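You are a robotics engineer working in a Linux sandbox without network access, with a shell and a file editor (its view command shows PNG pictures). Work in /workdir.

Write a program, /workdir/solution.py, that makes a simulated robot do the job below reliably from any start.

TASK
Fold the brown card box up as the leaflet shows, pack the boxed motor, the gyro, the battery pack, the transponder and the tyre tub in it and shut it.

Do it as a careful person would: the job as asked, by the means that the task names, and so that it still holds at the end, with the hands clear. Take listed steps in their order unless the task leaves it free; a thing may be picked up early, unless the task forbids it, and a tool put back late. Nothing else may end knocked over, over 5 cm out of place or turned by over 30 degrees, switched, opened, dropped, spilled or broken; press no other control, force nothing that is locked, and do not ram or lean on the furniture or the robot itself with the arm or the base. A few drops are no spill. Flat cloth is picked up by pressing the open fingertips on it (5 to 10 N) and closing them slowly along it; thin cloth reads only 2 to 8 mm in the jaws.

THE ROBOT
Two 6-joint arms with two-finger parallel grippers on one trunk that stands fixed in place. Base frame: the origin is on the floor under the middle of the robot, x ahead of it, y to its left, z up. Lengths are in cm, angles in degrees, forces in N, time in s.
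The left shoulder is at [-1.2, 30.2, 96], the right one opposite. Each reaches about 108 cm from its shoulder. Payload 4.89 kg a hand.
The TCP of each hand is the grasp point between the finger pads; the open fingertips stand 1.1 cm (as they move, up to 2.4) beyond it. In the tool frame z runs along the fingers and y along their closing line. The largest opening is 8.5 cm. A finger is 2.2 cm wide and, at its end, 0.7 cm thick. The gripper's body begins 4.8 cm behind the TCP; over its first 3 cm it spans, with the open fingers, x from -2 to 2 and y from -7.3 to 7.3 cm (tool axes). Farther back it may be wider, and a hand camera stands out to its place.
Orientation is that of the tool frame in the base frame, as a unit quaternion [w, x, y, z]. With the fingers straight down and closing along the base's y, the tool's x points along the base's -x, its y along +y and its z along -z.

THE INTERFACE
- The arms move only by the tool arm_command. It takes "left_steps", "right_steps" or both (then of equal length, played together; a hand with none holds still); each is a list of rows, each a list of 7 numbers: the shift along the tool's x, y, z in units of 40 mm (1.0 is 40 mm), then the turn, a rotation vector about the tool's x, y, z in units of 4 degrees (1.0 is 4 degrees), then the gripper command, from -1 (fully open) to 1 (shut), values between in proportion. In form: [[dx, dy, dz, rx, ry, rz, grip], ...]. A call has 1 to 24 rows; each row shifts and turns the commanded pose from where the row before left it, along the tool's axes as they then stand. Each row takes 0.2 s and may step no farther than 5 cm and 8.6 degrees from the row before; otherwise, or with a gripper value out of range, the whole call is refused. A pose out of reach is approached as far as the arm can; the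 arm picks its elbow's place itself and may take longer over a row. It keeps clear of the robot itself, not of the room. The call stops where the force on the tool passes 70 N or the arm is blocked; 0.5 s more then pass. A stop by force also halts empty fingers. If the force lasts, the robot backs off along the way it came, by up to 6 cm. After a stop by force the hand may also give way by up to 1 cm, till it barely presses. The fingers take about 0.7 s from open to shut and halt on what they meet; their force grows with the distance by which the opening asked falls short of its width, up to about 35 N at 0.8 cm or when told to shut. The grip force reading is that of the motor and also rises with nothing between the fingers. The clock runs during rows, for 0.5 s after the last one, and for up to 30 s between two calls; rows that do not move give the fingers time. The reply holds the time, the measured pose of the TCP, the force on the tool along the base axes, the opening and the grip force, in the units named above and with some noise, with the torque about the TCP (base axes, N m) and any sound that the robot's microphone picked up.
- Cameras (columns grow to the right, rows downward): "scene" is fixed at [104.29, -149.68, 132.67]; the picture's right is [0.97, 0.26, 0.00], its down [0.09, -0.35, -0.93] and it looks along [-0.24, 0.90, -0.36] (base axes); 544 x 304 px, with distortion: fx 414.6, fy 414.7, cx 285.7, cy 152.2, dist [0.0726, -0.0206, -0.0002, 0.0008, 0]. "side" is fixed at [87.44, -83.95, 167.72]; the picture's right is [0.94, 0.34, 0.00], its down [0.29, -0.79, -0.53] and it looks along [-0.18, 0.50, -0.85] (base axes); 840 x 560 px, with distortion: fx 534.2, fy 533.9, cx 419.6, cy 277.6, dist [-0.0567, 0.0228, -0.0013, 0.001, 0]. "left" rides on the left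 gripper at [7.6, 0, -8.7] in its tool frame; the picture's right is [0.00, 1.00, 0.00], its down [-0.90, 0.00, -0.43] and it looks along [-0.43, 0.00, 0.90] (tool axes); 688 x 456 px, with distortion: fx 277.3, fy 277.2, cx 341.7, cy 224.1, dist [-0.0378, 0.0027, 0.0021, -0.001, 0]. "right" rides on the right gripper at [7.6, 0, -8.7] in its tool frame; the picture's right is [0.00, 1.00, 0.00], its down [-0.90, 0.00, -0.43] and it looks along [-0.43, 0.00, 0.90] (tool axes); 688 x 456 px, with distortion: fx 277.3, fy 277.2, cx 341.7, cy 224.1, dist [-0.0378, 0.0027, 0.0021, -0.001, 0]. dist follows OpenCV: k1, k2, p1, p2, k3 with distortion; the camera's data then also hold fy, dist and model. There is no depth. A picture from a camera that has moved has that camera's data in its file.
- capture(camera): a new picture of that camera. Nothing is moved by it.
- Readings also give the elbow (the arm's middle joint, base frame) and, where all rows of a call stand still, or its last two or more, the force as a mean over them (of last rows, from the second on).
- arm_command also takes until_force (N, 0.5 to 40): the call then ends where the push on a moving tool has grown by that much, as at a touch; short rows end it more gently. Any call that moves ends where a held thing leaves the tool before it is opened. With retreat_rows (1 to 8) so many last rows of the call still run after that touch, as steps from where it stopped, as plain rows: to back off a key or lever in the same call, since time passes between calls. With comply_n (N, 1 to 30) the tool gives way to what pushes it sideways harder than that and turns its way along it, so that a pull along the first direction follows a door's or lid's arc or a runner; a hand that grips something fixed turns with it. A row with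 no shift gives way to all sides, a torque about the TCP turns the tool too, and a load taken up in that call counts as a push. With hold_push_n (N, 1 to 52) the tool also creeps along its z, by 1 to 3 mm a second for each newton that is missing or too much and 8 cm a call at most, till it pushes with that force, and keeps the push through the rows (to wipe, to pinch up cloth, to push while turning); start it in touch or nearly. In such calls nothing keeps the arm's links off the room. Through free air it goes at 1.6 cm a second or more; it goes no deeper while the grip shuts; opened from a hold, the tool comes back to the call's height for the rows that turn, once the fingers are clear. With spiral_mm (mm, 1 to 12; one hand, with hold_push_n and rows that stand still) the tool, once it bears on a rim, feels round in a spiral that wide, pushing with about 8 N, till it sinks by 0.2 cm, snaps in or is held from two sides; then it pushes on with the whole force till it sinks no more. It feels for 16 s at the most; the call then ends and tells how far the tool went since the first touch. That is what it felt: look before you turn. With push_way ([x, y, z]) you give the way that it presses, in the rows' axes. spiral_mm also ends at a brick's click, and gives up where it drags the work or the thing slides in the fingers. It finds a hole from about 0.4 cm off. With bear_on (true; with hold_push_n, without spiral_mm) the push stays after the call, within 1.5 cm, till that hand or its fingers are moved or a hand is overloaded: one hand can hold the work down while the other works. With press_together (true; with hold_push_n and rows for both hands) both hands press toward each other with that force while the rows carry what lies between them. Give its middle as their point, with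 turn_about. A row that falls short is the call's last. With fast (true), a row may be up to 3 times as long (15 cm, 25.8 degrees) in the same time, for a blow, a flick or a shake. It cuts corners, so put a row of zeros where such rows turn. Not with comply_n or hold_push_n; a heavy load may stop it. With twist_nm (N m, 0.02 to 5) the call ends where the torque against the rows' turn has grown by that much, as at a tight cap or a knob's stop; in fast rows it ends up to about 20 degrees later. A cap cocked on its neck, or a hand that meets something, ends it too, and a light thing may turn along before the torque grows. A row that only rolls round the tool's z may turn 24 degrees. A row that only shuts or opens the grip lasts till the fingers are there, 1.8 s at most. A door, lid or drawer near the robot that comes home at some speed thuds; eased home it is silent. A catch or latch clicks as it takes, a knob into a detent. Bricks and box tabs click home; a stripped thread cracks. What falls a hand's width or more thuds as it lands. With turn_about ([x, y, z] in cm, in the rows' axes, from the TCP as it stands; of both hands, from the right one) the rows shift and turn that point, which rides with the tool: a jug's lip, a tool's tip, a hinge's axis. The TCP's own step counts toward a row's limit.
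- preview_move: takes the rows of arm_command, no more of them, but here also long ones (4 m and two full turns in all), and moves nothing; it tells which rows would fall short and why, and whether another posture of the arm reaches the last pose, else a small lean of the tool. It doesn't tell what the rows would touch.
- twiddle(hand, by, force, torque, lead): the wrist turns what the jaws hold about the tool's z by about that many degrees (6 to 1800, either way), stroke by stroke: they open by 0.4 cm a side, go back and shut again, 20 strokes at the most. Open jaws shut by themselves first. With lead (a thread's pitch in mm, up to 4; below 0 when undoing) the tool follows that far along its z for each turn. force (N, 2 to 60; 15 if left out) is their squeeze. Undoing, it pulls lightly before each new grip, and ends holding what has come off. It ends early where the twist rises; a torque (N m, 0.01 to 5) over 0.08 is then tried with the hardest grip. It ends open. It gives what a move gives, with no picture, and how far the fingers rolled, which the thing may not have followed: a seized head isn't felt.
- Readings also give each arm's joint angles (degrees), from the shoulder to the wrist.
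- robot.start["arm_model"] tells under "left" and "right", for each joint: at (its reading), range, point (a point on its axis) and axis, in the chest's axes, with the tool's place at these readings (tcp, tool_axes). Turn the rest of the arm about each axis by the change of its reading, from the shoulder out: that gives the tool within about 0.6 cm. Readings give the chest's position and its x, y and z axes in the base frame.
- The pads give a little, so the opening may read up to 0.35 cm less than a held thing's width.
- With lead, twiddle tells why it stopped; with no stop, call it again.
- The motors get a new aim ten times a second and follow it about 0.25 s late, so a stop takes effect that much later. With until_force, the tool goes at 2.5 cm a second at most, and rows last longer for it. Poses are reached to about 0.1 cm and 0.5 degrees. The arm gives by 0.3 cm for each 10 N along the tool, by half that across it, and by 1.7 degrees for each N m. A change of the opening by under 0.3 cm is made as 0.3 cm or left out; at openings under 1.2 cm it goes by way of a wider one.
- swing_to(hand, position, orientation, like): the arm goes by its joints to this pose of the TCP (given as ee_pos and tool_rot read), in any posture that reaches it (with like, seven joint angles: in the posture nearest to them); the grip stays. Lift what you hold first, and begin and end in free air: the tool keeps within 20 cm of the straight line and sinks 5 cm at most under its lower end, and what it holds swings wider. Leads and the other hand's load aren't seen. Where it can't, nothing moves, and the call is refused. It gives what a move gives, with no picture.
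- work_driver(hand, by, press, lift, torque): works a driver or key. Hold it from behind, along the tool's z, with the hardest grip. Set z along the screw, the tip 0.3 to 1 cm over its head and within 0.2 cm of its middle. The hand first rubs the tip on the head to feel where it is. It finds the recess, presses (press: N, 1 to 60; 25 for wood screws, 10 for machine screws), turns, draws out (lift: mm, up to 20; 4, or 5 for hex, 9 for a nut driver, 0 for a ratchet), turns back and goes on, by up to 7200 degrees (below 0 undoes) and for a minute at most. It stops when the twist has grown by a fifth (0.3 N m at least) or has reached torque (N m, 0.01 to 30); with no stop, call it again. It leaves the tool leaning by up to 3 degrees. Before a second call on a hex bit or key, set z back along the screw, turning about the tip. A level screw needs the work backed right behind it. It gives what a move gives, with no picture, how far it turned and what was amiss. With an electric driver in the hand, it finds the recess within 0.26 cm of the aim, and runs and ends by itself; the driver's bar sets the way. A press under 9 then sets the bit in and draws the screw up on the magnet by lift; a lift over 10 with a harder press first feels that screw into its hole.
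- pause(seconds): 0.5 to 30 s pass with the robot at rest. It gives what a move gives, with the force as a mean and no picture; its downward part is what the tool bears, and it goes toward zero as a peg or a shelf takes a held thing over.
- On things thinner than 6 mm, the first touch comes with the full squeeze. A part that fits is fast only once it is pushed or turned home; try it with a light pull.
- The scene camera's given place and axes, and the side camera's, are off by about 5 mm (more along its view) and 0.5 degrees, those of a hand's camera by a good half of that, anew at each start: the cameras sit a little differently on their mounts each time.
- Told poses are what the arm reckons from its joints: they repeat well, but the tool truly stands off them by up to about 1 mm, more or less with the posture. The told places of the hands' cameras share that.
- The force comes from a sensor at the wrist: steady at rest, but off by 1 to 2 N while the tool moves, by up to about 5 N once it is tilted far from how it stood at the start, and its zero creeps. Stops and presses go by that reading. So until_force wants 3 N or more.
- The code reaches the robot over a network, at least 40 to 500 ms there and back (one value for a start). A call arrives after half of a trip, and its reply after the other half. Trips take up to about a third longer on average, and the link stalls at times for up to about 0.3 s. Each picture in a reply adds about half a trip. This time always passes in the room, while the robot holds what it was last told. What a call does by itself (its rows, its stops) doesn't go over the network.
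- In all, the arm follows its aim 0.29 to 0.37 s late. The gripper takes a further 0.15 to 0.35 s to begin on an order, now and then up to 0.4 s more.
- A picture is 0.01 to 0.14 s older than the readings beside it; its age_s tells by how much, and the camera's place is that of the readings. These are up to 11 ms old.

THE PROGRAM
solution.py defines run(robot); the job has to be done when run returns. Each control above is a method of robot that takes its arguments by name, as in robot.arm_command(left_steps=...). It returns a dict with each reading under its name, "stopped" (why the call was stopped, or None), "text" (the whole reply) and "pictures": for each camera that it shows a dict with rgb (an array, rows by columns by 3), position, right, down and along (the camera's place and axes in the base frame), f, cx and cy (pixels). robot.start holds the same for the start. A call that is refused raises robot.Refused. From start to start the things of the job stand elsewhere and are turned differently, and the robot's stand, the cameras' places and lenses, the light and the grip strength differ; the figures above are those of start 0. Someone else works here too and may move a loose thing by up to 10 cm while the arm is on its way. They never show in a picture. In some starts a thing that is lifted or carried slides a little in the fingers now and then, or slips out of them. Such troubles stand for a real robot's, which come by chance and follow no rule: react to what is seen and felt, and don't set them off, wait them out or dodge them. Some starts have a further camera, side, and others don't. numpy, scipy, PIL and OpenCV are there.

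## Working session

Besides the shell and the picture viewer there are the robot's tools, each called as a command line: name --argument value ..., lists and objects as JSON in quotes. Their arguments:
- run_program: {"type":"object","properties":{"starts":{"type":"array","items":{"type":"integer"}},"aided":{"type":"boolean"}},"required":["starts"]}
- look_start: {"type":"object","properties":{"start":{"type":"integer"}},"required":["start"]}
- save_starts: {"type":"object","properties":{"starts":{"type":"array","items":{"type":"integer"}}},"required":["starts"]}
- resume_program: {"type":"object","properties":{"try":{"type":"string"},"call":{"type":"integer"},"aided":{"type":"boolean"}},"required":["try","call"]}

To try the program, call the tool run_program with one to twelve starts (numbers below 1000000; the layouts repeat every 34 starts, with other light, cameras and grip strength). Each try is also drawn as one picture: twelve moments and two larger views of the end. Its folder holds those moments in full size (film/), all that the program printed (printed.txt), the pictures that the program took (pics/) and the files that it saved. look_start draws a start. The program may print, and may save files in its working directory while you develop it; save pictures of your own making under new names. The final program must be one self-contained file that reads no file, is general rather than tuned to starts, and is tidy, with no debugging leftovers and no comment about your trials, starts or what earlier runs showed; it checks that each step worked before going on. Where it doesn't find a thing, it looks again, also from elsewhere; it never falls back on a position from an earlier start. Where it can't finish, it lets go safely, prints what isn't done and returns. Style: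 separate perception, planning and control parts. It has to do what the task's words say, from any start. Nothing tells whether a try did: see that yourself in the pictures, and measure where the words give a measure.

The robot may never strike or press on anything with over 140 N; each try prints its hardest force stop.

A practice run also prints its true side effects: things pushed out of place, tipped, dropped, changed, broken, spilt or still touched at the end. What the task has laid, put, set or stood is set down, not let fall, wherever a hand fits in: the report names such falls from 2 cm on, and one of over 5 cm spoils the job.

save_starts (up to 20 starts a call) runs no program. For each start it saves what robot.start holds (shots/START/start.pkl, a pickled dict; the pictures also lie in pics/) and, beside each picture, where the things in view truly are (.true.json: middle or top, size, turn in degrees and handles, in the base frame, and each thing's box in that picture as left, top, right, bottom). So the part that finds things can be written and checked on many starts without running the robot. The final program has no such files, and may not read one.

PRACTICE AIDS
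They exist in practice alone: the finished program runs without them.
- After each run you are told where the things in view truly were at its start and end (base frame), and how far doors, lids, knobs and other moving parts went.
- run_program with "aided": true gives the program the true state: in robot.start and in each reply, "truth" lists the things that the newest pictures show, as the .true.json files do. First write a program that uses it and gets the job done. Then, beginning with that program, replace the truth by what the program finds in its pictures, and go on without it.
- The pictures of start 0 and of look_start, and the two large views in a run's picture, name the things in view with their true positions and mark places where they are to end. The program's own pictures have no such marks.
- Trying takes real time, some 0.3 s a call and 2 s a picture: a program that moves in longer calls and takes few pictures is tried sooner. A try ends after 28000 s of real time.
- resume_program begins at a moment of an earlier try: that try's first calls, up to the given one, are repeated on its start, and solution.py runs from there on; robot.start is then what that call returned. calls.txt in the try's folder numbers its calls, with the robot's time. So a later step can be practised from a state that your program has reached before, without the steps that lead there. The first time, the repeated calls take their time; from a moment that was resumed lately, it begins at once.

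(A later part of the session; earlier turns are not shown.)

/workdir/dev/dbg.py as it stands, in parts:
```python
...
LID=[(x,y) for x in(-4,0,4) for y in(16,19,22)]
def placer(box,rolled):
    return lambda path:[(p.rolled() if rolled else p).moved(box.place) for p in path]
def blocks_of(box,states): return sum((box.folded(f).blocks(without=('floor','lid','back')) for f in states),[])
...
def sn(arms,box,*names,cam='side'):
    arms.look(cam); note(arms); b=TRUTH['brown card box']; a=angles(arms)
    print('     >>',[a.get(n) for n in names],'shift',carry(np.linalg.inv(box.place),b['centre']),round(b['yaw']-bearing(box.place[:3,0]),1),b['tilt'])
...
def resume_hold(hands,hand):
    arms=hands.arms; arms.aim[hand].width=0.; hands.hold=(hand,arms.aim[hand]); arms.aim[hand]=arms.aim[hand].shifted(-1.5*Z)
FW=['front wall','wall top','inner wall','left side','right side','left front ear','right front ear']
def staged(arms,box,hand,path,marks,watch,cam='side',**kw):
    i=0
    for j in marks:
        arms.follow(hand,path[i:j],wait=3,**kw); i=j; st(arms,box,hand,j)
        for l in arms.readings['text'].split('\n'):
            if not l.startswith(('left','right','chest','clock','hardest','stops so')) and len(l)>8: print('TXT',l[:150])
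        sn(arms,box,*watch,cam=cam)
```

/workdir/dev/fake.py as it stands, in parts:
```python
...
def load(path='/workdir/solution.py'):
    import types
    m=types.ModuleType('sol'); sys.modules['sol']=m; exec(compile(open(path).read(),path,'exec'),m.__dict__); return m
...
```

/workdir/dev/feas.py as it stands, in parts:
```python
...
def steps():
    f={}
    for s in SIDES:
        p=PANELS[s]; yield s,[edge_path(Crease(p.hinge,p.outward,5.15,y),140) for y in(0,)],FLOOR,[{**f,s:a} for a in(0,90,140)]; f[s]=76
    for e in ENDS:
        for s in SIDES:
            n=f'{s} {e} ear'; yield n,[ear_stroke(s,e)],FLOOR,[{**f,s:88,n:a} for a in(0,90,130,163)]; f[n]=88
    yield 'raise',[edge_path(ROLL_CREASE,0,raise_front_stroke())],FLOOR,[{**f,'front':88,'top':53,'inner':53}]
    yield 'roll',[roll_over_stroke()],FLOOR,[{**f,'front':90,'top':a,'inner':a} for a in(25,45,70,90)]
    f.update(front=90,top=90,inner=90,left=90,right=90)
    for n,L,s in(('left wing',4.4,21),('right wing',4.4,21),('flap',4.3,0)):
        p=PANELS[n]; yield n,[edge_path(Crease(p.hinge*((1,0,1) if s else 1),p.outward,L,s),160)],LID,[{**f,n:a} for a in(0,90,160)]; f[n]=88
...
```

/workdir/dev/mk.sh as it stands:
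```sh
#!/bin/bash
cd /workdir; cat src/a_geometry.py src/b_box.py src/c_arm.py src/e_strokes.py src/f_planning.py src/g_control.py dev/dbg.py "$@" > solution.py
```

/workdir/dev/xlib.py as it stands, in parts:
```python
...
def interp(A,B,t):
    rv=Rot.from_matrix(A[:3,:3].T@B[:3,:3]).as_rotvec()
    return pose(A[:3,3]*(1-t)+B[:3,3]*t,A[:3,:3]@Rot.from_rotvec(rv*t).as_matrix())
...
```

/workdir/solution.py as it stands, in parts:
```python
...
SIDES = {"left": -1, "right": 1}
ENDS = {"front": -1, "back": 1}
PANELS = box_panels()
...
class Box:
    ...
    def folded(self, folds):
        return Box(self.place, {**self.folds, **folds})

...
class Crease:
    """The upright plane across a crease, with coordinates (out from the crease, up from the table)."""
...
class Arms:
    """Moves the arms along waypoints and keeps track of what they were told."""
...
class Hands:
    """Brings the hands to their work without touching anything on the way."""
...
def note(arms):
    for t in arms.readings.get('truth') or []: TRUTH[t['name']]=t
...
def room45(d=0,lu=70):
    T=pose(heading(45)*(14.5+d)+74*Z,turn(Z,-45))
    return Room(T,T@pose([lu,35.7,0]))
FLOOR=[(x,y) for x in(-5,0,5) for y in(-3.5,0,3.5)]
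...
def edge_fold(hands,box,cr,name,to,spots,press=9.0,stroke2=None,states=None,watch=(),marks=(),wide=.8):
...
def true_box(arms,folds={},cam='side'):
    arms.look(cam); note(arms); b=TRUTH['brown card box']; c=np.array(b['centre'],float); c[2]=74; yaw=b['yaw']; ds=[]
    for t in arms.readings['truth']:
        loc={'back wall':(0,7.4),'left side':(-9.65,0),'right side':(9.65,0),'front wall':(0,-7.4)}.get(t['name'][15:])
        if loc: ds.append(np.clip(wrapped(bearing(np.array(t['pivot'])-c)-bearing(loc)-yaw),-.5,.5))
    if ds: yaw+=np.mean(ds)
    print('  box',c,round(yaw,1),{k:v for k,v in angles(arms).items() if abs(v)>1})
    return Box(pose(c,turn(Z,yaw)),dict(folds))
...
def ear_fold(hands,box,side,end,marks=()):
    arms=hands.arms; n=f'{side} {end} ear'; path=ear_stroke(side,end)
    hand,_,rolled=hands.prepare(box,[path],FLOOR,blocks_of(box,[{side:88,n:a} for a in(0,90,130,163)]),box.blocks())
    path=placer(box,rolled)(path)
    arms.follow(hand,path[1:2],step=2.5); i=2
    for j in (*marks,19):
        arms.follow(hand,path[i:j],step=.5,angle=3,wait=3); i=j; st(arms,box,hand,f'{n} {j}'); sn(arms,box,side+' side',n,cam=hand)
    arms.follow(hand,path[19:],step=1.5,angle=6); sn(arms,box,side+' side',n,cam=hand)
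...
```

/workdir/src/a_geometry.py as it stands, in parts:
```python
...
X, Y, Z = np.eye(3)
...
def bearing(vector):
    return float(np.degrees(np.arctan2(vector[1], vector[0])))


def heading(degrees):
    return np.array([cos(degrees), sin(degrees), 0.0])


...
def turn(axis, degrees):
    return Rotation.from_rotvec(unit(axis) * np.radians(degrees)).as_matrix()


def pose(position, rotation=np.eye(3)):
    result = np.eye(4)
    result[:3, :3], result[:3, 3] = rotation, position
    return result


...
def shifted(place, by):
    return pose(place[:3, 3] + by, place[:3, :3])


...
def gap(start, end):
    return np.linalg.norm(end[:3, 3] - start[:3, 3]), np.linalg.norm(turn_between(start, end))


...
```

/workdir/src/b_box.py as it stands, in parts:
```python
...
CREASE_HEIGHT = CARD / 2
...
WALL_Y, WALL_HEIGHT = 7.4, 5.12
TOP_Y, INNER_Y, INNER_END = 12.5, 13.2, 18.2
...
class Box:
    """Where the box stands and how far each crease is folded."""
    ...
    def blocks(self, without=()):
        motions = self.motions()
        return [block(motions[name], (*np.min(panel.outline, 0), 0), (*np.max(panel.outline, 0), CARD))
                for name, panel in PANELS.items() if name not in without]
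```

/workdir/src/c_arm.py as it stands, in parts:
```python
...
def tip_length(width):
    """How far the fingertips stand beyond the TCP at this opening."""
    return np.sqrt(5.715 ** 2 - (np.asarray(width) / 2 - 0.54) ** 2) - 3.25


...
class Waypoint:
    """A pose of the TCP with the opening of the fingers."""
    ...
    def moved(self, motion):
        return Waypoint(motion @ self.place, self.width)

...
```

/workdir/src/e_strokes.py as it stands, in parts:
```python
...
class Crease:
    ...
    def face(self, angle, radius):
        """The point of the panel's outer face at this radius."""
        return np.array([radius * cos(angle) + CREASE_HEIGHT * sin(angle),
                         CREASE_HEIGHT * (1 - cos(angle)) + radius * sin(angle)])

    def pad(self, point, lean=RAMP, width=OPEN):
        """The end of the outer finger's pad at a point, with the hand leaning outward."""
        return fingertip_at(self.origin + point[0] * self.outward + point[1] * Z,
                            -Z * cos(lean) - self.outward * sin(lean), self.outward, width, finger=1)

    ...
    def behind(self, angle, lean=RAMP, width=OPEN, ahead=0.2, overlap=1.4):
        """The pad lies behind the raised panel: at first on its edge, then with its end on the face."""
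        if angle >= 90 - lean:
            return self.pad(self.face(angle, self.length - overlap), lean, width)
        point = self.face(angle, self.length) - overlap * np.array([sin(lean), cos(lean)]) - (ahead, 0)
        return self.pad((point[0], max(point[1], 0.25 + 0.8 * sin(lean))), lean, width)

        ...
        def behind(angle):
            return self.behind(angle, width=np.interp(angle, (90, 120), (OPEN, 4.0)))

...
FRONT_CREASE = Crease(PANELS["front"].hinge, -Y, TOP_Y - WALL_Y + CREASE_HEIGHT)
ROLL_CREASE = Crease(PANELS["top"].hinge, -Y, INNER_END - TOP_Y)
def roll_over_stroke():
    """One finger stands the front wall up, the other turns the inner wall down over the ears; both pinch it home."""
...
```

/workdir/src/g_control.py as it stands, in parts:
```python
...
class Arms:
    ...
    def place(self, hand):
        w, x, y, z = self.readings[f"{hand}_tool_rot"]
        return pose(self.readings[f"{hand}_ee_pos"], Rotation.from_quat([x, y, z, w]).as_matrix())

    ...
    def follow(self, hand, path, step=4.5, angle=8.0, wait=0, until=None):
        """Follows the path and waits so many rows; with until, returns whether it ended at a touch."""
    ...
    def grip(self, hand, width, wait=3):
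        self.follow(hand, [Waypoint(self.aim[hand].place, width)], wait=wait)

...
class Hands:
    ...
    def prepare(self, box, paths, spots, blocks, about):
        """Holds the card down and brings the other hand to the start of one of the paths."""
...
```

```bash
cd /workdir; cat runs/026_start0/printed.txt | cut -c1-200; echo; cat runs/027_start0/printed.txt | cut -c1-200; grep -n -A22 "def raise_front_stroke" runs/026_start0/solution.py
```

```text
  box [ 63.1 -23.8  74. ] 41.7 {'left side': 71, 'left front ear': 88, 'left back ear': 89, 'right back ear': 91, 'right side': 71, 'right front ear': 88}
front hold left tip[ 5.03 -0.03  0.76] err[0.04 0.01 1.65] F[-1.9  8.7 29.6] w0.0
edge True fz3.3 right tip[  0.02 -13.88   0.53] err[ 0.01 -0.21  0.08] F[ 0.9 -6.4  1.7] w8.58
edge off -0.03
lift right tip[  0.01 -12.32   4.35] err[ 0.02 -0.36  0.25] F[-1.5 -8.9  3.4] w8.58
     >> [0, 9, 1, 71, 71, 88, 88] shift [ 0.07 -0.07  0.1 ] 0.3 0
6 right tip[  0.05 -11.65   4.9 ] err[ 0.05 -0.17  0.05] F[-1.  -5.4  2. ] w8.58
TXT right joints allow a turn about the tool's z of: [40.0, -300.0]
TXT hardest press of base, trunk or arm so far: 51 N
TXT stops so far: 4
     >> [8, 31, 15, 71, 71, 88, 88] shift [ 0.07 -0.07  0.1 ] 0.3 0
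11 right tip[ 0.03 -5.94  8.59] err[ 0.02 -0.03 -0.01] F[ 0.7 -2.2  0.9] w7.68
TXT right joints allow a turn about the tool's z of: [30.0, -310.0]
TXT hardest press of base, trunk or arm so far: 51 N
TXT stops so far: 4
     >> [43, 54, 14, 71, 71, 88, 88] shift [ 0.07 -0.07  0.1 ] 0.3 0
14 right tip[ 0.04 -2.91  7.74] err[ 0.03 -0.01  0.16] F[-0.1 -0.4  5.2] w4.06
TXT right joints allow a turn about the tool's z of: [30.0, -310.0]
TXT hardest press of base, trunk or arm so far: 51 N
TXT stops so far: 4
     >> [71, 67, 14, 71, 71, 92, 92] shift [ 0.07 -0.07  0.1 ] 0.3 0
17 right tip[ 0.04 -1.62  5.51] err[ 0.03 -0.13  0.29] F[-0.2 -3.1  6.9] w4.35
TXT right joints allow a turn about the tool's z of: [30.0, -310.0]
TXT hardest press of base, trunk or arm so far: 51 N
TXT stops so far: 4
     >> [94, 66, 13, 80, 80, 130, 130] shift [ 0.07 -0.07  0.1 ] 0.3 0
     >> [47, 36, 4, 71, 71, 89, 88] shift [ 0.07 -0.07  0.1 ] 0.3 0

  box [ 63.2 -23.8  74. ] 41.6 {'right side': 71, 'right back ear': 91, 'inner wall': 4, 'right front ear': 88, 'wall top': 36, 'front wall': 47, 'left front ear': 89, 'left back ear': 89, 'left side'
26
10 right tip[ 0.03 -5.37  7.46] err[ 0.03 -0.19 -0.01] F[-0.7 -4.3 -1.3] w8.51
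     >> [86, 34, 4, 71, 71, 92, 92] shift [-0.   0.   0.1] 0.4 0
13 right tip[ 0.01 -6.01  6.14] err[ 0.01 -0.12  0.02] F[ 0.2 -1.5  1. ] w5.57
     >> [89, 45, 6, 71, 71, 102, 102] shift [-0.   0.   0.1] 0.4 0
16 right tip[ 0.01 -5.39  5.28] err[-0.   -0.05  0.25] F[-0.5  2.1  7.5] w5.12
     >> [92, 62, 13, 77, 77, 118, 118] shift [-0.   0.   0.1] 0.4 0
18 right tip[ 0.02 -5.31  4.99] err[ 0.01 -0.04  0.84] F[-5.4  4.9 21.8] w5.09
     >> [94, 61, 22, 82, 82, 125, 125] shift [-0.   0.   0.1] 0.4 0
20 right tip[ 0.   -5.3   5.12] err[-0.01  0.11  1.8 ] F[-6.2 11.  42.5] w4.61
     >> [93, 47, 44, 83, 83, 124, 124] shift [-0.07 -0.07  0.1 ] 0.4 0
22 right tip[ 0.02 -5.31  5.2 ] err[0.01 0.51 2.5 ] F[-11.4  21.8  57.4] w4.06
     >> [93, 34, 61, 84, 84, 122, 122] shift [-0.07 -0.07  0.1 ] 0.4 0
Traceback (most recent call last):
  File "solution.py", line 894, in run
    staged(arms,box,hand,path,(10,13,16,18,20,22,24,26),FW,step=.6,angle=3)
    ~~~~~~^^^^^^^^^^^^^^^^^^^^^^^^^^^^^^^^^^^^^^^^^^^^^^^^^^^^^^^^^^^^^^^^^
  File "solution.py", line 884, in staged
    arms.follow(hand,path[i:j],wait=3,**kw); i=j; st(arms,box,hand,j)
    ~~~~~~~~~~~^^^^^^^^^^^^^^^^^^^^^^^^^^^^
  File "solution.py", line 708, in follow
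    raise Trouble(f"the {hand} arm was stopped: {stopped}")
<run_path>.Trouble: the right arm was stopped: stopped in row 3 (right hand): the force on the tool passed its limit at 76 N (the readings are from after the stop); the commanded pose is now the measu
460:def raise_front_stroke(overlap=1.4):
461-    """The pad gets behind the inner wall's raised edge and curls the whole front up."""
462-    length = INNER_END - INNER_Y
463-
464-    def behind(front, roll, ahead=0.2):
465-        if front + roll < 90 - RAMP:
466-            point = inner_wall_point(front, roll, length) - overlap * np.array([sin(RAMP), cos(RAMP)]) - (ahead, 0)
467-            return FRONT_CREASE.pad((point[0], max(point[1], 0.3)))
468-        return FRONT_CREASE.pad(inner_wall_point(front, roll, length - overlap),
469-                                width=np.interp(front + roll, (100, 150), (OPEN, 4.0)))
470-
471-    stages = [(0, 10), (3, 16), (6, 23), (11, 30), (16, 36), (23, 42), (30, 48), (36, 52), (43, 56), (50, 60),
472-              (60, 66), (70, 72), (78, 78), (85, 86), (88, 96), (88, 106)]
473-    back = [behind(*stage) for stage in ((80, 82), (65, 68), (50, 56), (40, 46), (30, 40))]
474-    return [behind(0, 10, -0.8), *(behind(*stage) for stage in stages), *back, back[-1].shifted(-1.5 * Y)]
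475-
476-
477-def roll_over_stroke():
478-    """One finger stands the front wall up, the other turns the inner wall over the ears; both pinch it home."""
479-    wall = TOP_Y - WALL_Y
480-
481-    def jaws(roll, wider=0.0):
482-        outer = FRONT_CREASE.face(90, wall - np.interp(roll, (70, 165), (1.3, 3.2)))
```

```bash
cd /workdir; cat > dev/e7.py <<'E'
def run(robot):
    arms=Arms(robot); room=room45(); hands=Hands(arms,room); note(arms)
    box=true_box(arms)
    for s in SIDES:
        p=PANELS[s]
        edge_fold(hands,box,Crease(p.hinge,p.outward,5.15),s,166,FLOOR,watch=(s+' side',s+' front ear',s+' back ear'))
        box=true_box(arms,{**box.folds,s:89})
    for e in ENDS:
        for s in SIDES:
            ear_fold(hands,box,s,e); box=box.folded({f'{s} {e} ear':88})
    box=true_box(arms,box.folds)
E
dev/mk.sh dev/e7.py; python3 -c "compile(open('solution.py').read(),'s','exec')"
```

```text
(no output)
```

resume_program --try "021_start0" --call 38 --aided true

```text
start 0: the program ran to its end; ended at 379 s after 115 calls; force stops 0; side effects: parcel is still touched; parcel good tag was dropped, not set down; picture: runs/029_start0/film.png
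truly, at the start (base frame, cm): brown card box middle [80.3, -33.7, 74.1], turned 41.0 degrees; boxed motor middle [106.7, -54.8, 75.2], turned 19.0 degrees; brown card box inside top [80.2, -33.6, 74.3], turned 41.0 degrees; gyro middle [102.7, -35.6, 75.0], turned 107.0 degrees; battery pack middle [97.3, -52.7, 75.2], turned 117.0 degrees; transponder middle [43.2, 2.0, 75.0], turned 131.0 degrees; tyre tub middle [45.0, -9.5, 75.1], turned 168.0 degrees; brown card box lid flap middle [61.7, -12.1, 74.1], turned to 0.0 degrees (shut 90.0, open 0.0); brown card box lid middle [67.6, -19.0, 74.1], turned to 0.0 degrees (shut 90.0, open 0.0); brown card box right lid wing middle [75.9, -11.5, 74.1], turned to 0.0 degrees (shut 90.0, open 0.0); brown card box left lid wing middle [59.0, -26.0, 74.1], turned to 0.0 degrees (shut 90.0, open 0.0); card box leaflet middle [89.8, -9.1, 88.5], turned -45.0 degrees; brown card box back wall middle [73.8, -26.1, 74.1], turned to -0.0 degrees (shut 90.0, open 0.0); brown card box left back ear middle [64.6, -34.1, 74.1], turned to 0.0 degrees (shut 90.0, open 0.0); brown card box right back ear middle [83.1, -18.2, 74.1], turned to 0.0 degrees (shut 90.0, open 0.0); brown card box left side middle [71.0, -41.7, 74.1], turned to 0.0 degrees (shut 90.0, open 0.0)
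truly, at the end (base frame, cm): brown card box middle [63.3, -23.9, 74.1], turned 42.0 degrees; boxed motor middle [106.7, -54.8, 75.2], turned 19.0 degrees; brown card box inside top [63.1, -23.7, 74.3], turned 42.0 degrees; gyro middle [102.7, -35.6, 75.0], turned 107.0 degrees; battery pack middle [97.3, -52.7, 75.2], turned 117.0 degrees; transponder middle [56.2, 20.2, 75.0], turned 134.0 degrees; tyre tub middle [61.4, 10.1, 75.1], turned 166.0 degrees; brown card box front wall middle [69.9, -31.3, 74.2], turned to 0.1 degrees (shut 90.0, open 0.0); brown card box left front ear middle [62.7, -34.0, 77.2], turned to 88.2 degrees (shut 90.0, open 0.0); brown card box right back ear middle [64.0, -13.7, 77.2], turned to 91.1 degrees (shut 90.0, open 0.0); brown card box right front ear middle [73.4, -24.3, 77.2], turned to 89.0 degrees (shut 90.0, open 0.0); brown card box wall top middle [71.9, -33.4, 74.2], turned to -0.0 degrees (shut 90.0, open 0.0); brown card box left side middle [55.8, -30.6, 76.7], turned to 80.3 degrees (shut 90.0, open 0.0); brown card box right side middle [70.8, -17.1, 76.7], turned to 78.8 degrees (shut 90.0, open 0.0); brown card box inner wall middle [73.8, -35.5, 74.2], turned to 0.0 degrees (shut 90.0, open 0.0); brown card box left back ear middle [53.1, -23.4, 77.1], turned to 88.6 degrees (shut 90.0, open 0.0)
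truly, parts that move: brown card box lid flap turns from 90 (shut) to 0 (open) degrees: 0 at the start, 0 to 0 on the way, 0 at the end; brown card box lid turns from 90 (shut) to 0 (open) degrees: 0 at the start, -0.1 to 0 on the way, -0.1 at the end; brown card box right lid wing turns from 90 (shut) to 0 (open) degrees: 0 at the start, 0 to 0.3 on the way, 0.3 at the end; brown card box left lid wing turns from 90 (shut) to 0 (open) degrees: 0 at the start, 0 to 0.6 on the way, 0.5 at the end; brown card box back wall turns from 90 (shut) to 0 (open) degrees: -0 at the start, -0 to 0.2 on the way, 0 at the end; brown card box left back ear turns from 90 (shut) to 0 (open) degrees: 0 at the start, -49.6 to 163.4 on the way, 88.6 at the end; brown card box right back ear turns from 90 (shut) to 0 (open) degrees: 0 at the start, -33.3 to 164.9 on the way, 91.1 at the end; brown card box left side turns from 90 (shut) to 0 (open) degrees: 0 at the start, 0 to 153.2 on the way, 80.3 at the end
  box [ 62.8 -23.7  74. ] 41.9 {}
left hold left tip[ 5.03 -0.08  0.77] err[ 0.04 -0.06  1.49] F[-0.4  8.5 26.9] w0.0
edge True fz0.3 right tip[-10.29  -0.02   0.27] err[-0.27 -0.02 -0.14] F[-8.6  0.2 -0.1] w8.58
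edge off -0.18
lift right tip[-8.43 -0.05  4.19] err[-0.19 -0.05  0.02] F[-6.2  0.1  1.7] w8.58
     >> [22, 0, 0] shift [ 0.15 -0.13  0.1 ] 0.1 0
21 right tip[-3.99 -0.05  2.18] err[-0.08 -0.03  0.76] F[-6.2  2.4 17.4] w4.13
     >> [153, -50, -50] shift [ 0.15 -0.13  0.1 ] 0.1 0
     >> [80, -28, -28] shift [ 0.15 -0.13  0.1 ] 0.1 0
  box [ 63.  -23.7  74. ] 41.8 {'left side': 80, 'left back ear': -28, 'left front ear': -28}
right hold right tip[ 0.03 -3.46  1.11] err[0.04 0.02 1.09] F[-3.5  4.3 31.9] w0.0
edge True fz2.2 left tip[10.41  0.03  0.47] err[0.4  0.03 0.06] F[ 9.  -0.4 -0.1] w8.51
edge off -0.22
lift left tip[8.54 0.02 4.35] err[0.34 0.01 0.18] F[7.8 0.5 2.7] w8.58
     >> [22, 0, 0] shift [ 0.  -0.   0.1] 0.2 0
21 left tip[ 4.21 -0.    2.35] err[ 0.32 -0.    0.93] F[ 6.5  5.6 16.2] w4.13
     >> [149, -33, -33] shift [ 0.  -0.   0.1] 0.2 0
     >> [78, -17, -17] shift [ 0.  -0.   0.1] 0.2 0
  box [ 63.  -23.7  74. ] 41.9 {'right side': 78, 'left side': 80, 'right front ear': -17, 'left front ear': -28, 'right back ear': -17}
left front ear 19 right tip[-9.56 -4.47  3.3 ] err[-0.05 -0.    0.1 ] F[-0.  -0.6  0.6] w1.44
     >> [86, 165] shift [ 0.01 -0.14  0.1 ] 0.1 0
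     >> [80, 88] shift [ 0.01 -0.14  0.1 ] 0.1 0
right front ear 19 right tip[ 9.5  -4.41  3.28] err[-0.    0.07  0.08] F[-0.3 -0.5 -0.8] w1.41
     >> [87, 165] shift [ 0.01 -0.14  0.1 ] 0.1 0
     >> [78, 89] shift [ 0.01 -0.14  0.1 ] 0.1 0
left back ear 19 left tip[-9.62  4.51  3.17] err[-0.12  0.05 -0.03] F[ 0.5  1.6 -0.6] w1.44
     >> [85, 163] shift [ 0.08 -0.21  0.1 ] 0.1 0
     >> [80, 89] shift [ 0.08 -0.21  0.1 ] 0.1 0
right back ear 19 left tip[9.46 4.49 3.24] err[-0.05  0.01  0.04] F[0.7 1.7 0.6] w1.22
     >> [90, 165] shift [ 0.09 -0.35  0.1 ] 0.1 0
     >> [79, 91] shift [ 0.09 -0.35  0.1 ] 0.1 0
  box [ 63.3 -23.9  74. ] 41.9 {'left front ear': 88, 'right back ear': 91, 'right front ear': 89, 'left side': 80, 'right side': 79, 'left back ear': 89}
```

```bash
cd /workdir; tail -4 runs/029_start0/calls.txt; python3 - <<'E'
import re
p='src/e_strokes.py'; s=open(p).read()
i=s.index('def roll_over_stroke')
s=s[:i]+'''def roll_over_stroke():
    """One finger stands the front wall up, the other turns the inner wall down over the ears; both pinch it home."""
    wall = TOP_Y - WALL_Y

    def jaws(roll):
        outer = FRONT_CREASE.face(90, wall - np.interp(roll, (90, 165), (1.2, 3.2)))
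        crease = (CREASE_HEIGHT + wall) * Y[:2] + (INNER_Y - TOP_Y) * heading(90 + min(roll, 90))[:2]
        span = crease + FRONT_CREASE.face(90 + roll, np.interp(roll, (120, 180), (3.7, 3.2))) - (0, CREASE_HEIGHT) - outer
        return FRONT_CREASE.pad(outer, bearing((-span[0], span[1])), np.linalg.norm(span))

    start = FRONT_CREASE.behind(10, 30, ahead=-2.0)
    stand_up = [FRONT_CREASE.behind(angle, np.interp(angle, (40, 88), (30, 48)), overlap=1.2)
                for angle in np.linspace(10, 88, 10)]
    return [start.shifted(7 * Z - 2 * Y), start, *stand_up, *(jaws(roll) for roll in (55, *range(70, 181, 10)))]
'''
open(p,'w').write(s)
E
cat > dev/e7.py <<'E'
def run(robot):
    arms=Arms(robot); room=room45(); hands=Hands(arms,room); note(arms); resume_hold(hands,'right')
    box=true_box(arms,{'left':80,'right':80,**{f'{s} {e} ear':88 for s in SIDES for e in ENDS}})
    edge_fold(hands,box,ROLL_CREASE,'top',156,FLOOR,press=6,states=[{'top':a} for a in(0,90,150)],watch=FW)
    box=box.folded({'top':80})
    edge_fold(hands,box,FRONT_CREASE,'front',0,FLOOR,press=10,states=[{'front':50}],watch=FW,wide=3)
    box=box.folded({'front':24})
    path=roll_over_stroke()
    hand,_,rolled=hands.prepare(box,[path],FLOOR,blocks_of(box,[{'front':90,'top':a,'inner':b} for a,b in((80,4),(90,50))]),box.blocks())
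    path=placer(box,rolled)(path); print(len(path))
    staged(arms,box,hand,path,(10,12,13,16,18,20,22,24,25),FW,step=.6,angle=3)
    arms.grip(hand,4); sn(arms,box,*FW)
E
sed -i "s/if not l.startswith(('left','right','chest','clock','hardest','stops so')) and len(l)>8/if not l.startswith(('left','right','chest','clock','hardest','stops so')) and len(l)>8/" dev/dbg.py
dev/mk.sh dev/e7.py; python3 - <<'E'
import sys; sys.path.insert(0,'dev')
from fake import *
m=load()
for p in m.roll_over_stroke():
    P=p.place; t=P[:3,3]+P[:3,2]*m.tip_length(p.width)
    print((t+P[:3,1]*p.width/2)[1:].round(2),(t-P[:3,1]*p.width/2)[1:].round(2),round(p.width,2),round(np.degrees(np.arcsin(P[1,2]))))
E
```

```text
150 375.2 s capture
151 378.6 s arm_command
152 378.7 s capture
153 378.9 s capture
[-15.9    7.65] [-8.54 11.9 ] 8.5 30
[-13.9    0.65] [-6.54  4.9 ] 8.5 30
[-11.8    0.65] [-4.44  4.9 ] 8.5 30
[-11.62   0.65] [-4.26  4.9 ] 8.5 30
[-11.33   1.39] [-3.97  5.64] 8.5 30
[-10.94   2.08] [-3.57  6.33] 8.5 30
[-10.41   2.71] [-3.18  7.19] 8.5 32
[-9.77  3.29] [-2.8   8.16] 8.5 35
[-9.43  3.66] [-2.76  8.92] 8.5 38
[-8.88  3.92] [-2.52  9.55] 8.5 42
[-8.3  4.1] [-2.26 10.09] 8.5 45
[-7.69  4.19] [-2.   10.51] 8.5 48
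[-7.55  4.05] [-3.88  7.9 ] 5.32 46
[-7.55  4.05] [-3.32  6.9 ] 5.1 34
[-7.55  4.05] [-3.09  6.16] 4.93 25
[-7.55  4.05] [-3.   5.4] 4.75 17
[-7.55  3.78] [-3.03  4.76] 4.62 12
[-7.55  3.52] [-3.17  4.13] 4.42 8
[-7.55  3.25] [-3.42  3.53] 4.14 4
[-7.55  2.98] [-3.83  3.04] 3.72 1
[-7.55  2.72] [-4.31  2.64] 3.24 -1
[-7.55  2.45] [-4.85  2.34] 2.71 -2
[-7.55  2.18] [-5.41  2.14] 2.14 -1
[-7.55  2.05] [-5.98  2.04] 1.57 0
[-7.55  2.05] [-6.55  2.05] 1.0 0
```

resume_program --try "029_start0" --call 151 --aided true

```text
start 0: the program ran to its end; ended at 511 s after 69 calls; force stops 0; side effects: parcel is still touched; parcel inner is still touched; parcel good tag was dropped, not set down; picture: runs/030_start0/film.png
truly, at the start (base frame, cm): brown card box middle [80.3, -33.7, 74.1], turned 41.0 degrees; boxed motor middle [106.7, -54.8, 75.2], turned 19.0 degrees; brown card box inside top [80.2, -33.6, 74.3], turned 41.0 degrees; gyro middle [102.7, -35.6, 75.0], turned 107.0 degrees; battery pack middle [97.3, -52.7, 75.2], turned 117.0 degrees; transponder middle [43.2, 2.0, 75.0], turned 131.0 degrees; tyre tub middle [45.0, -9.5, 75.1], turned 168.0 degrees; brown card box lid flap middle [61.7, -12.1, 74.1], turned to 0.0 degrees (shut 90.0, open 0.0); brown card box lid middle [67.6, -19.0, 74.1], turned to 0.0 degrees (shut 90.0, open 0.0); brown card box right lid wing middle [75.9, -11.5, 74.1], turned to 0.0 degrees (shut 90.0, open 0.0); brown card box left lid wing middle [59.0, -26.0, 74.1], turned to 0.0 degrees (shut 90.0, open 0.0); card box leaflet middle [89.8, -9.1, 88.5], turned -45.0 degrees; brown card box back wall middle [73.8, -26.1, 74.1], turned to -0.0 degrees (shut 90.0, open 0.0); brown card box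 left back ear middle [64.6, -34.1, 74.1], turned to 0.0 degrees (shut 90.0, open 0.0); brown card box right back ear middle [83.1, -18.2, 74.1], turned to 0.0 degrees (shut 90.0, open 0.0); brown card box left side middle [71.0, -41.7, 74.1], turned to 0.0 degrees (shut 90.0, open 0.0)
truly, at the end (base frame, cm): brown card box middle [63.3, -24.0, 74.1], turned 42.0 degrees; boxed motor middle [106.7, -54.8, 75.2], turned 19.0 degrees; brown card box inside top [63.2, -23.8, 74.3], turned 42.0 degrees; gyro middle [102.7, -35.6, 75.0], turned 107.0 degrees; battery pack middle [97.3, -52.7, 75.2], turned 117.0 degrees; transponder middle [56.2, 20.2, 75.0], turned 134.0 degrees; tyre tub middle [61.4, 10.1, 75.1], turned 166.0 degrees; brown card box wall top middle [68.1, -29.3, 79.2], turned to 96.1 degrees (shut 90.0, open 0.0); brown card box inner wall middle [66.8, -27.8, 77.3], turned to 44.2 degrees (shut 90.0, open 0.0); brown card box front wall middle [68.3, -29.5, 76.7], turned to 88.3 degrees (shut 90.0, open 0.0); brown card box back wall middle [56.7, -16.5, 74.1], turned to 0.2 degrees (shut 90.0, open 0.0); brown card box right back ear middle [63.7, -14.2, 76.7], turned to 91.0 degrees (shut 90.0, open 0.0); brown card box right front ear middle [73.1, -24.8, 76.7], turned to 89.5 degrees (shut 90.0, open 0.0); brown card box left back ear middle [53.5, -23.2, 76.7], turned to 88.5 degrees (shut 90.0, open 0.0); brown card box right side middle [70.5, -17.5, 76.7], turned to 89.9 degrees (shut 90.0, open 0.0); brown card box left side middle [56.1, -30.4, 76.7], turned to 89.9 degrees (shut 90.0, open 0.0)
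truly, parts that move: brown card box lid flap turns from 90 (shut) to 0 (open) degrees: 0 at the start, 0 to 0 on the way, 0 at the end; brown card box lid turns from 90 (shut) to 0 (open) degrees: 0 at the start, -0.1 to 0 on the way, -0 at the end; brown card box right lid wing turns from 90 (shut) to 0 (open) degrees: 0 at the start, 0 to 0.3 on the way, 0.3 at the end; brown card box left lid wing turns from 90 (shut) to 0 (open) degrees: 0 at the start, 0 to 0.6 on the way, 0.5 at the end; brown card box back wall turns from 90 (shut) to 0 (open) degrees: -0 at the start, -0 to 0.3 on the way, 0.2 at the end; brown card box left back ear turns from 90 (shut) to 0 (open) degrees: 0 at the start, -49.6 to 163.4 on the way, 88.5 at the end; brown card box right back ear turns from 90 (shut) to 0 (open) degrees: 0 at the start, -33.3 to 164.9 on the way, 91 at the end; brown card box left side turns from 90 (shut) to 0 (open) degrees: 0 at the start, 0 to 153.2 on the way, 89.9 at the end
  box [ 63.3 -23.9  74. ] 41.9 {'left front ear': 88, 'right back ear': 91, 'right front ear': 89, 'left side': 80, 'right side': 79, 'left back ear': 89}
top hold left tip[0.01 3.5  0.31] err[0.   0.04 1.57] F[-0.1  7.9 28.8] w0.0
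edge True fz3.6 right tip[  0.06 -13.81   0.56] err[ 0.07 -0.31  0.1 ] F[ 0.2 -4.7  1.6] w8.51
edge off -0.26
lift right tip[  0.08 -11.75   4.82] err[ 0.08 -0.4   0.22] F[-0.6 -7.   3.5] w8.58
     >> [0, 14, 0, None, 79, 88, 89] shift [0.  0.  0.1] 0.1 0
20 right tip[ 0.06 -6.6   2.41] err[ 0.06 -0.2   0.16] F[-0.3 -2.7  2.3] w4.06
     >> [3, 146, 9, None, 79, 94, 93] shift [0.  0.  0.1] 0.1 0
     >> [1, 78, 2, 80, 79, None, 89] shift [0.  0.  0.1] 0.1 0
front hold left tip[-0.01  3.48  0.57] err[-0.01  0.01  1.6 ] F[ 0.   7.5 27.9] w0.0
edge True fz2.2 right tip[ 0.07 -8.38  0.52] err[ 0.06 -0.37  0.11] F[-0.7 -8.4  2.9] w8.51
edge off -0.06
lift right tip[ 0.03 -6.44  4.44] err[ 0.02 -0.27  0.19] F[ 1.1 -6.4  3.1] w8.58
     >> [22, 78, 1, 80, None, 88, 89] shift [0.  0.  0.1] 0.1 0
25
10 right tip[ 0.01 -5.84  6.7 ] err[ 0.01 -0.14 -0.04] F[-1.1 -3.5 -2. ] w8.51
     >> [68, 78, 1, 80, None, 88, 89] shift [0.  0.  0.1] 0.1 0
12 right tip[ 0.03 -5.1   7.37] err[ 0.03 -0.24  0.03] F[ 0.  -4.5 -0.5] w8.51
     >> [84, 70, 1, 80, None, 97, 99] shift [0.  0.  0.1] 0.1 0
13 right tip[ 0.03 -5.91  6.06] err[ 0.03 -0.18  0.07] F[-0.6 -2.7  1.9] w5.41
     >> [86, 64, 1, 81, None, 97, 99] shift [0.  0.  0.1] 0.1 0
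16 right tip[ 0.04 -5.39  4.77] err[ 0.03 -0.12  0.02] F[-0.7 -0.9  1.7] w4.86
     >> [90, 86, 4, None, 88, 104, 108] shift [0.  0.  0.1] 0.1 0
18 right tip[ 0.07 -5.36  4.31] err[ 0.06 -0.02  0.46] F[-3.6  4.1 13.3] w4.54
     >> [89, 89, 12, None, 92, 103, 106] shift [0.  0.  0.1] 0.1 0
20 right tip[ 0.06 -5.75  3.01] err[ 0.06 -0.06 -0.  ] F[ 2.2 -3.5 -1.1] w3.71
     >> [89, 96, 32, None, 90, 91, 91] shift [-0.07 -0.07  0.1 ] 0.1 0
22 right tip[ 0.03 -6.24  2.69] err[ 0.02 -0.04  0.29] F[ 1.1 -0.1  6.3] w2.82
     >> [90, 98, 46, None, 90, 91, 91] shift [-0.07 -0.07  0.1 ] 0.1 0
24 right tip[ 0.   -6.58  2.54] err[-0.    0.18  0.48] F[-1.1  5.7 10.1] w1.98
     >> [90, 98, 59, None, 90, 90, 90] shift [-0.07 -0.07  0.1 ] 0.1 0
25 right tip[ 0.03 -6.72  2.56] err[0.02 0.3  0.5 ] F[-0.5  8.5 12.7] w1.89
     >> [89, 96, 64, None, 90, 90, 90] shift [-0.07 -0.07  0.1 ] 0.1 0
     >> [88, 96, 44, None, 90, 90, 90] shift [-0.07 -0.07  0.1 ] 0.1 0
```

```bash
cd /workdir; tail -3 runs/030_start0/calls.txt; cat > dev/e7.py <<'E'
def run(robot):
    arms=Arms(robot); room=room45(); hands=Hands(arms,room); note(arms); resume_hold(hands,'left')
    box=Box(pose([63.3,-24.0,74],turn(Z,42.0)),{}); hand='right'
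    def J(w,z,off=0.): return FRONT_CREASE.pad((.15+off,z),0,w)
    path=[J(4.6,2.3,.2),J(4.6,.75,.2),J(3.6,.75),J(2.8,.75),J(2.2,.8),J(1.6,.9),J(1.0,.9),Waypoint(J(1.0,.9).place,0.)]
    rolled=gap(path[0].moved(box.place).place,arms.place(hand))[1]>90
    path=placer(box,rolled)(path)
    staged(arms,box,hand,path,(2,4,5,6,7,8),FW,step=.4,angle=3)
    arms.grip(hand,3); sn(arms,box,*FW)
E
dev/mk.sh dev/e7.py
```

```text
218 508.4 s capture
219 511.1 s arm_command
220 511.1 s capture
```

resume_program --try "030_start0" --call 219 --aided true

```text
start 0: the program ran to its end; ended at 530 s after 16 calls; force stops 0; side effects: parcel is still touched; parcel good tag was dropped, not set down; picture: runs/031_start0/film.png
truly, at the start (base frame, cm): brown card box middle [80.3, -33.7, 74.1], turned 41.0 degrees; boxed motor middle [106.7, -54.8, 75.2], turned 19.0 degrees; brown card box inside top [80.2, -33.6, 74.3], turned 41.0 degrees; gyro middle [102.7, -35.6, 75.0], turned 107.0 degrees; battery pack middle [97.3, -52.7, 75.2], turned 117.0 degrees; transponder middle [43.2, 2.0, 75.0], turned 131.0 degrees; tyre tub middle [45.0, -9.5, 75.1], turned 168.0 degrees; brown card box lid flap middle [61.7, -12.1, 74.1], turned to 0.0 degrees (shut 90.0, open 0.0); brown card box lid middle [67.6, -19.0, 74.1], turned to 0.0 degrees (shut 90.0, open 0.0); brown card box right lid wing middle [75.9, -11.5, 74.1], turned to 0.0 degrees (shut 90.0, open 0.0); brown card box left lid wing middle [59.0, -26.0, 74.1], turned to 0.0 degrees (shut 90.0, open 0.0); card box leaflet middle [89.8, -9.1, 88.5], turned -45.0 degrees; brown card box back wall middle [73.8, -26.1, 74.1], turned to -0.0 degrees (shut 90.0, open 0.0); brown card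 box left back ear middle [64.6, -34.1, 74.1], turned to 0.0 degrees (shut 90.0, open 0.0); brown card box right back ear middle [83.1, -18.2, 74.1], turned to 0.0 degrees (shut 90.0, open 0.0); brown card box left side middle [71.0, -41.7, 74.1], turned to 0.0 degrees (shut 90.0, open 0.0)
truly, at the end (base frame, cm): brown card box middle [63.4, -24.1, 74.1], turned 42.0 degrees; boxed motor middle [106.7, -54.8, 75.2], turned 19.0 degrees; brown card box inside top [63.3, -23.9, 74.3], turned 42.0 degrees; gyro middle [102.7, -35.6, 75.0], turned 107.0 degrees; battery pack middle [97.3, -52.7, 75.2], turned 117.0 degrees; transponder middle [56.2, 20.2, 75.0], turned 134.0 degrees; tyre tub middle [61.4, 10.1, 75.1], turned 166.0 degrees; brown card box inner wall middle [67.9, -29.1, 76.8], turned to 96.8 degrees (shut 90.0, open 0.0); brown card box front wall middle [68.4, -29.6, 76.7], turned to 89.5 degrees (shut 90.0, open 0.0); brown card box wall top middle [68.2, -29.3, 79.3], turned to 82.3 degrees (shut 90.0, open 0.0); brown card box back wall middle [56.8, -16.6, 74.2], turned to 0.3 degrees (shut 90.0, open 0.0); brown card box right front ear middle [73.2, -24.8, 76.8], turned to 89.6 degrees (shut 90.0, open 0.0); brown card box left front ear middle [63.1, -33.9, 76.8], turned to 89.6 degrees (shut 90.0, open 0.0); brown card box right back ear middle [63.8, -14.3, 76.7], turned to 91.0 degrees (shut 90.0, open 0.0); brown card box left back ear middle [53.6, -23.3, 76.8], turned to 88.5 degrees (shut 90.0, open 0.0); brown card box right side middle [70.7, -17.6, 76.7], turned to 88.8 degrees (shut 90.0, open 0.0)
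truly, parts that move: brown card box lid flap turns from 90 (shut) to 0 (open) degrees: 0 at the start, 0 to 0 on the way, 0 at the end; brown card box lid turns from 90 (shut) to 0 (open) degrees: 0 at the start, -0.2 to 0 on the way, -0.2 at the end; brown card box right lid wing turns from 90 (shut) to 0 (open) degrees: 0 at the start, 0 to 0.3 on the way, 0.3 at the end; brown card box left lid wing turns from 90 (shut) to 0 (open) degrees: 0 at the start, 0 to 0 on the way, 0 at the end; brown card box back wall turns from 90 (shut) to 0 (open) degrees: -0 at the start, -0 to 0.3 on the way, 0.3 at the end; brown card box left back ear turns from 90 (shut) to 0 (open) degrees: 0 at the start, 0 to 88.6 on the way, 88.5 at the end; brown card box right back ear turns from 90 (shut) to 0 (open) degrees: 0 at the start, 0 to 91.1 on the way, 91 at the end; brown card box left side turns from 90 (shut) to 0 (open) degrees: 0 at the start, 0 to 91.2 on the way, 89.9 at the end
2 right tip[-0.03 -5.82  0.38] err[-0.02 -0.33 -0.37] F[-0.4  0.3  3.5] w4.61
     >> [88, 96, 44, None, 90, 90, 90] shift [-0.   0.   0.1] 0.0 0
4 right tip[-0.   -6.16  0.51] err[-0.   -0.02 -0.25] F[ 0.3  0.  -5.2] w2.88
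     >> [89, 97, 60, None, 90, 90, 90] shift [ 0.07 -0.07  0.1 ] 0.0 0
5 right tip[ 0.03 -6.34  0.82] err[0.04 0.09 0.  ] F[-0.4  4.5 -0.8] w2.56
     >> [89, 96, 64, None, 90, 90, 90] shift [ 0.07 -0.07  0.1 ] 0.0 0
6 right tip[ 0.01 -6.56  0.86] err[ 0.01  0.16 -0.06] F[-0.4  7.9  1.3] w2.24
     >> [89, 87, 77, None, 89, 90, 90] shift [ 0.07 -0.07  0.1 ] 0.0 0
7 right tip[ 0.02 -7.02  0.93] err[0.03 0.01 0.03] F[0.3 3.2 0.5] w1.31
     >> [90, 70, 105, None, 88, 90, 90] shift [ 0.01 -0.14  0.1 ] 0.0 0
8 right tip[ 0.   -7.23  0.94] err[ 0.01 -0.19  0.04] F[ 0.7 -1.9  0.7] w0.93
     >> [90, 72, 108, None, 88, 90, 90] shift [ 0.01 -0.14  0.1 ] 0.0 0
     >> [90, 82, 97, None, 89, 90, 90] shift [ 0.01 -0.14  0.1 ] 0.0 0
```

```bash
cd /workdir; tail -3 runs/031_start0/calls.txt
cat >> dev/dbg.py <<'E'
def spy(robot):
    orig=robot.arm_command
    def f(**k):
        r=orig(**k)
        for l in r['text'].split('\n'):
            if not re.match(r'(left|right)[_ ](ee_pos|tool_rot|force|torque|width|grasp|joint|elbow)|chest|clock|hardest|stops so',l) and len(l)>3: print('TXT',l[:130])
        return r
    robot.arm_command=f
LW=['back wall','lid','lid flap','left lid wing','right lid wing']
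BUILT={'left':90,'right':90,'front':90,'top':90,'inner':90,**{f'{s} {e} ear':90 for s in SIDES for e in ENDS}}
E
python3 - <<'E'
p='/workdir/dev/dbg.py'; s=open(p).read()
s=s.replace("""        for l in arms.readings['text'].split('\\n'):
            if not l.startswith(('left','right','chest','clock','hardest','stops so')) and len(l)>8: print('TXT',l[:150])
""","")
open(p,'w').write(s)
E
cat > dev/e7.py <<'E'
def run(robot):
    spy(robot)
    arms=Arms(robot); room=room45(); hands=Hands(arms,room); note(arms); resume_hold(hands,'left')
    arms.follow('right',[arms.aim['right'].shifted(10*Z)],step=2)
    box=true_box(arms,BUILT)
    for n,L,s,to in(('left wing',4.4,21,172),('right wing',4.4,21,172),('flap',4.3,0,186)):
        p=PANELS[n]
        edge_fold(hands,box,Crease(p.hinge*((1,0,1) if s else 1),p.outward,L,s),n,to,LID,watch=LW)
        box=true_box(arms,{**box.folds,n:94})
E
dev/mk.sh dev/e7.py
```

```text
233 527.5 s capture
234 529.5 s arm_command
235 529.6 s capture
```

resume_program --try "031_start0" --call 234 --aided true

```text
start 0: the program ran to its end; ended at 697 s after 71 calls; force stops 0; side effects: parcel lid is still touched; parcel good tag was dropped, not set down; picture: runs/032_start0/film.png
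truly, at the start (base frame, cm): brown card box middle [80.3, -33.7, 74.1], turned 41.0 degrees; boxed motor middle [106.7, -54.8, 75.2], turned 19.0 degrees; brown card box inside top [80.2, -33.6, 74.3], turned 41.0 degrees; gyro middle [102.7, -35.6, 75.0], turned 107.0 degrees; battery pack middle [97.3, -52.7, 75.2], turned 117.0 degrees; transponder middle [43.2, 2.0, 75.0], turned 131.0 degrees; tyre tub middle [45.0, -9.5, 75.1], turned 168.0 degrees; brown card box lid flap middle [61.7, -12.1, 74.1], turned to 0.0 degrees (shut 90.0, open 0.0); brown card box lid middle [67.6, -19.0, 74.1], turned to 0.0 degrees (shut 90.0, open 0.0); brown card box right lid wing middle [75.9, -11.5, 74.1], turned to 0.0 degrees (shut 90.0, open 0.0); brown card box left lid wing middle [59.0, -26.0, 74.1], turned to 0.0 degrees (shut 90.0, open 0.0); card box leaflet middle [89.8, -9.1, 88.5], turned -45.0 degrees; brown card box back wall middle [73.8, -26.1, 74.1], turned to -0.0 degrees (shut 90.0, open 0.0); brown card box left back ear middle [64.6, -34.1, 74.1], turned to 0.0 degrees (shut 90.0, open 0.0); brown card box right back ear middle [83.1, -18.2, 74.1], turned to 0.0 degrees (shut 90.0, open 0.0); brown card box left side middle [71.0, -41.7, 74.1], turned to 0.0 degrees (shut 90.0, open 0.0)
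truly, at the end (base frame, cm): brown card box middle [63.5, -24.1, 74.2], turned 42.0 degrees; boxed motor middle [106.7, -54.8, 75.2], turned 19.0 degrees; brown card box inside top [63.4, -24.0, 74.3], turned 42.0 degrees; gyro middle [102.7, -35.6, 75.0], turned 107.0 degrees; battery pack middle [97.3, -52.7, 75.2], turned 117.0 degrees; transponder middle [56.2, 20.2, 75.0], turned 134.0 degrees; tyre tub middle [61.4, 10.1, 75.1], turned 166.0 degrees; brown card box back wall middle [56.9, -16.7, 74.1], turned to -0.1 degrees (shut 90.0, open 0.0); brown card box lid middle [50.6, -9.7, 74.1], turned to 0.1 degrees (shut 90.0, open 0.0); brown card box left back ear middle [53.7, -23.4, 76.8], turned to 88.4 degrees (shut 90.0, open 0.0); brown card box left lid wing middle [42.1, -16.9, 74.2], turned to 0.5 degrees (shut 90.0, open 0.0); brown card box lid flap middle [46.1, -4.7, 76.3], turned to 93.7 degrees (shut 90.0, open 0.0); brown card box right back ear middle [64.0, -14.3, 76.8], turned to 90.9 degrees (shut 90.0, open 0.0); brown card box right lid wing middle [57.3, -3.3, 76.1], turned to 88.1 degrees (shut 90.0, open 0.0); brown card box left side middle [56.3, -30.6, 76.7], turned to 88.8 degrees (shut 90.0, open 0.0); brown card box right side middle [70.8, -17.7, 76.7], turned to 88.8 degrees (shut 90.0, open 0.0)
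truly, parts that move: brown card box lid flap turns from 90 (shut) to 0 (open) degrees: 0 at the start, 0 to 172 on the way, 93.7 at the end; brown card box lid turns from 90 (shut) to 0 (open) degrees: 0 at the start, -0.1 to 0.2 on the way, 0.1 at the end; brown card box right lid wing turns from 90 (shut) to 0 (open) degrees: 0 at the start, 0 to 166.8 on the way, 88.1 at the end; brown card box left lid wing turns from 90 (shut) to 0 (open) degrees: 0 at the start, 0 to 0.5 on the way, 0.5 at the end; brown card box back wall turns from 90 (shut) to 0 (open) degrees: -0 at the start, -0.1 to 0.3 on the way, -0.1 at the end; brown card box left back ear turns from 90 (shut) to 0 (open) degrees: 0 at the start, 0 to 88.5 on the way, 88.4 at the end; brown card box right back ear turns from 90 (shut) to 0 (open) degrees: 0 at the start, 0 to 91 on the way, 90.9 at the end; brown card box left side turns from 90 (shut) to 0 (open) degrees: 0 at the start, 0 to 88.8 on the way, 88.8 at the end
right_mean force: [-4.23, 0.05, 28.09]
TXT left_mean force: [1.09, 1.96, 2.05]
TXT right_mean force: [-4.26, -0.02, 28.07]
TXT left_mean force: [5.62, 4.66, 1.34]
TXT right_mean force: [-4.48, -0.18, 28.29]
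TXT left_mean force: [7.41, 7.76, 1.21]
TXT right_mean force: [-4.56, -0.36, 28.34]
edge True fz1.9 left tip[ 9.2  20.95  0.45] err[ 0.36 -0.05  0.04] F[10.9  0.9  1.2] w8.58
edge off -0.11
TXT left_mean force: [6.15, 5.79, 2.28]
TXT right_mean force: [-4.59, -0.51, 28.23]
lift left tip[ 7.66 20.98  3.69] err[ 0.27 -0.02  0.11] F[ 8.2 -0.3  2.2] w8.58
     >> [0, 0, 0, 0, 22] shift [-0.  -0.   0.2] 0.0 0
TXT left_mean force: [0.2, 0.49, 3.36]
TXT right_mean force: [-4.2, -0.33, 27.96]
22 left tip[ 4.13 20.93  1.12] err[-0.02 -0.08  0.19] F[0.2 0.5 3.3] w4.06
     >> [0, 0, 0, 0, 167] shift [-0.  -0.   0.2] 0.0 0
     >> [0, 0, 0, 0, 88] shift [-0.  -0.   0.2] 0.0 0
  box [ 63.5 -24.1  74. ] 42.0 {'left back ear': 88, 'right lid wing': 88, 'right back ear': 91, 'left side': 89, 'right side': 89}
TXT left_mean force: [-0.23, 0.81, -0.43]
TXT right_mean force: [0.12, -0.6, -0.06]
TXT left_mean force: [-0.18, 0.79, -0.46]
TXT right_mean force: [-0.06, -0.65, 0.4]
TXT left_mean force: [-0.19, 0.78, -0.45]
TXT right_mean force: [-5.69, 0.03, 30.23]
flap hold right tip[-4.   16.    1.14] err[ 0.   -0.02  0.94] F[-4.2  3.7 30.2] w0.0
TXT left_mean force: [0.43, 0.46, -0.08]
TXT right_mean force: [-5.67, 0.21, 30.38]
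TXT left_mean force: [0.13, 0.45, -0.2]
TXT right_mean force: [-5.57, 0.16, 30.29]
TXT left_mean force: [0.0, 0.63, 0.81]
TXT right_mean force: [-5.45, 0.12, 30.25]
TXT left_mean force: [-1.77, 3.41, 2.75]
TXT right_mean force: [-5.29, 0.05, 30.04]
TXT left_mean force: [-5.94, 7.08, 3.98]
TXT right_mean force: [-5.07, -0.14, 29.81]
edge True fz1.2 left tip[ 0.05 26.33  0.42] err[0.05 0.28 0.01] F[0.2 9.4 3.8] w8.58
edge off 0.05
TXT left_mean force: [-4.18, 9.0, 3.9]
TXT right_mean force: [-4.08, -1.35, 29.37]
lift left tip[ 0.06 24.87  3.53] err[0.06 0.28 0.03] F[2.7 9.4 4.2] w8.58
     >> [0, 0, 20, 0, 88] shift [-0.   0.   0.2] 0.0 0
TXT left_mean force: [-2.81, 3.03, 12.22]
TXT right_mean force: [-3.53, -1.27, 29.09]
24 left tip[ 0.02 21.58  0.7 ] err[0.02 0.11 0.49] F[-0.2  4.5 12.5] w4.06
     >> [0, 0, 172, 0, 88] shift [-0.   0.   0.2] 0.0 0
     >> [0, 0, 94, 0, 88] shift [-0.   0.   0.2] 0.0 0
  box [ 63.5 -24.1  74. ] 41.9 {'left back ear': 88, 'lid flap': 94, 'right back ear': 91, 'right lid wing': 88, 'left side': 89, 'right side': 89}
```

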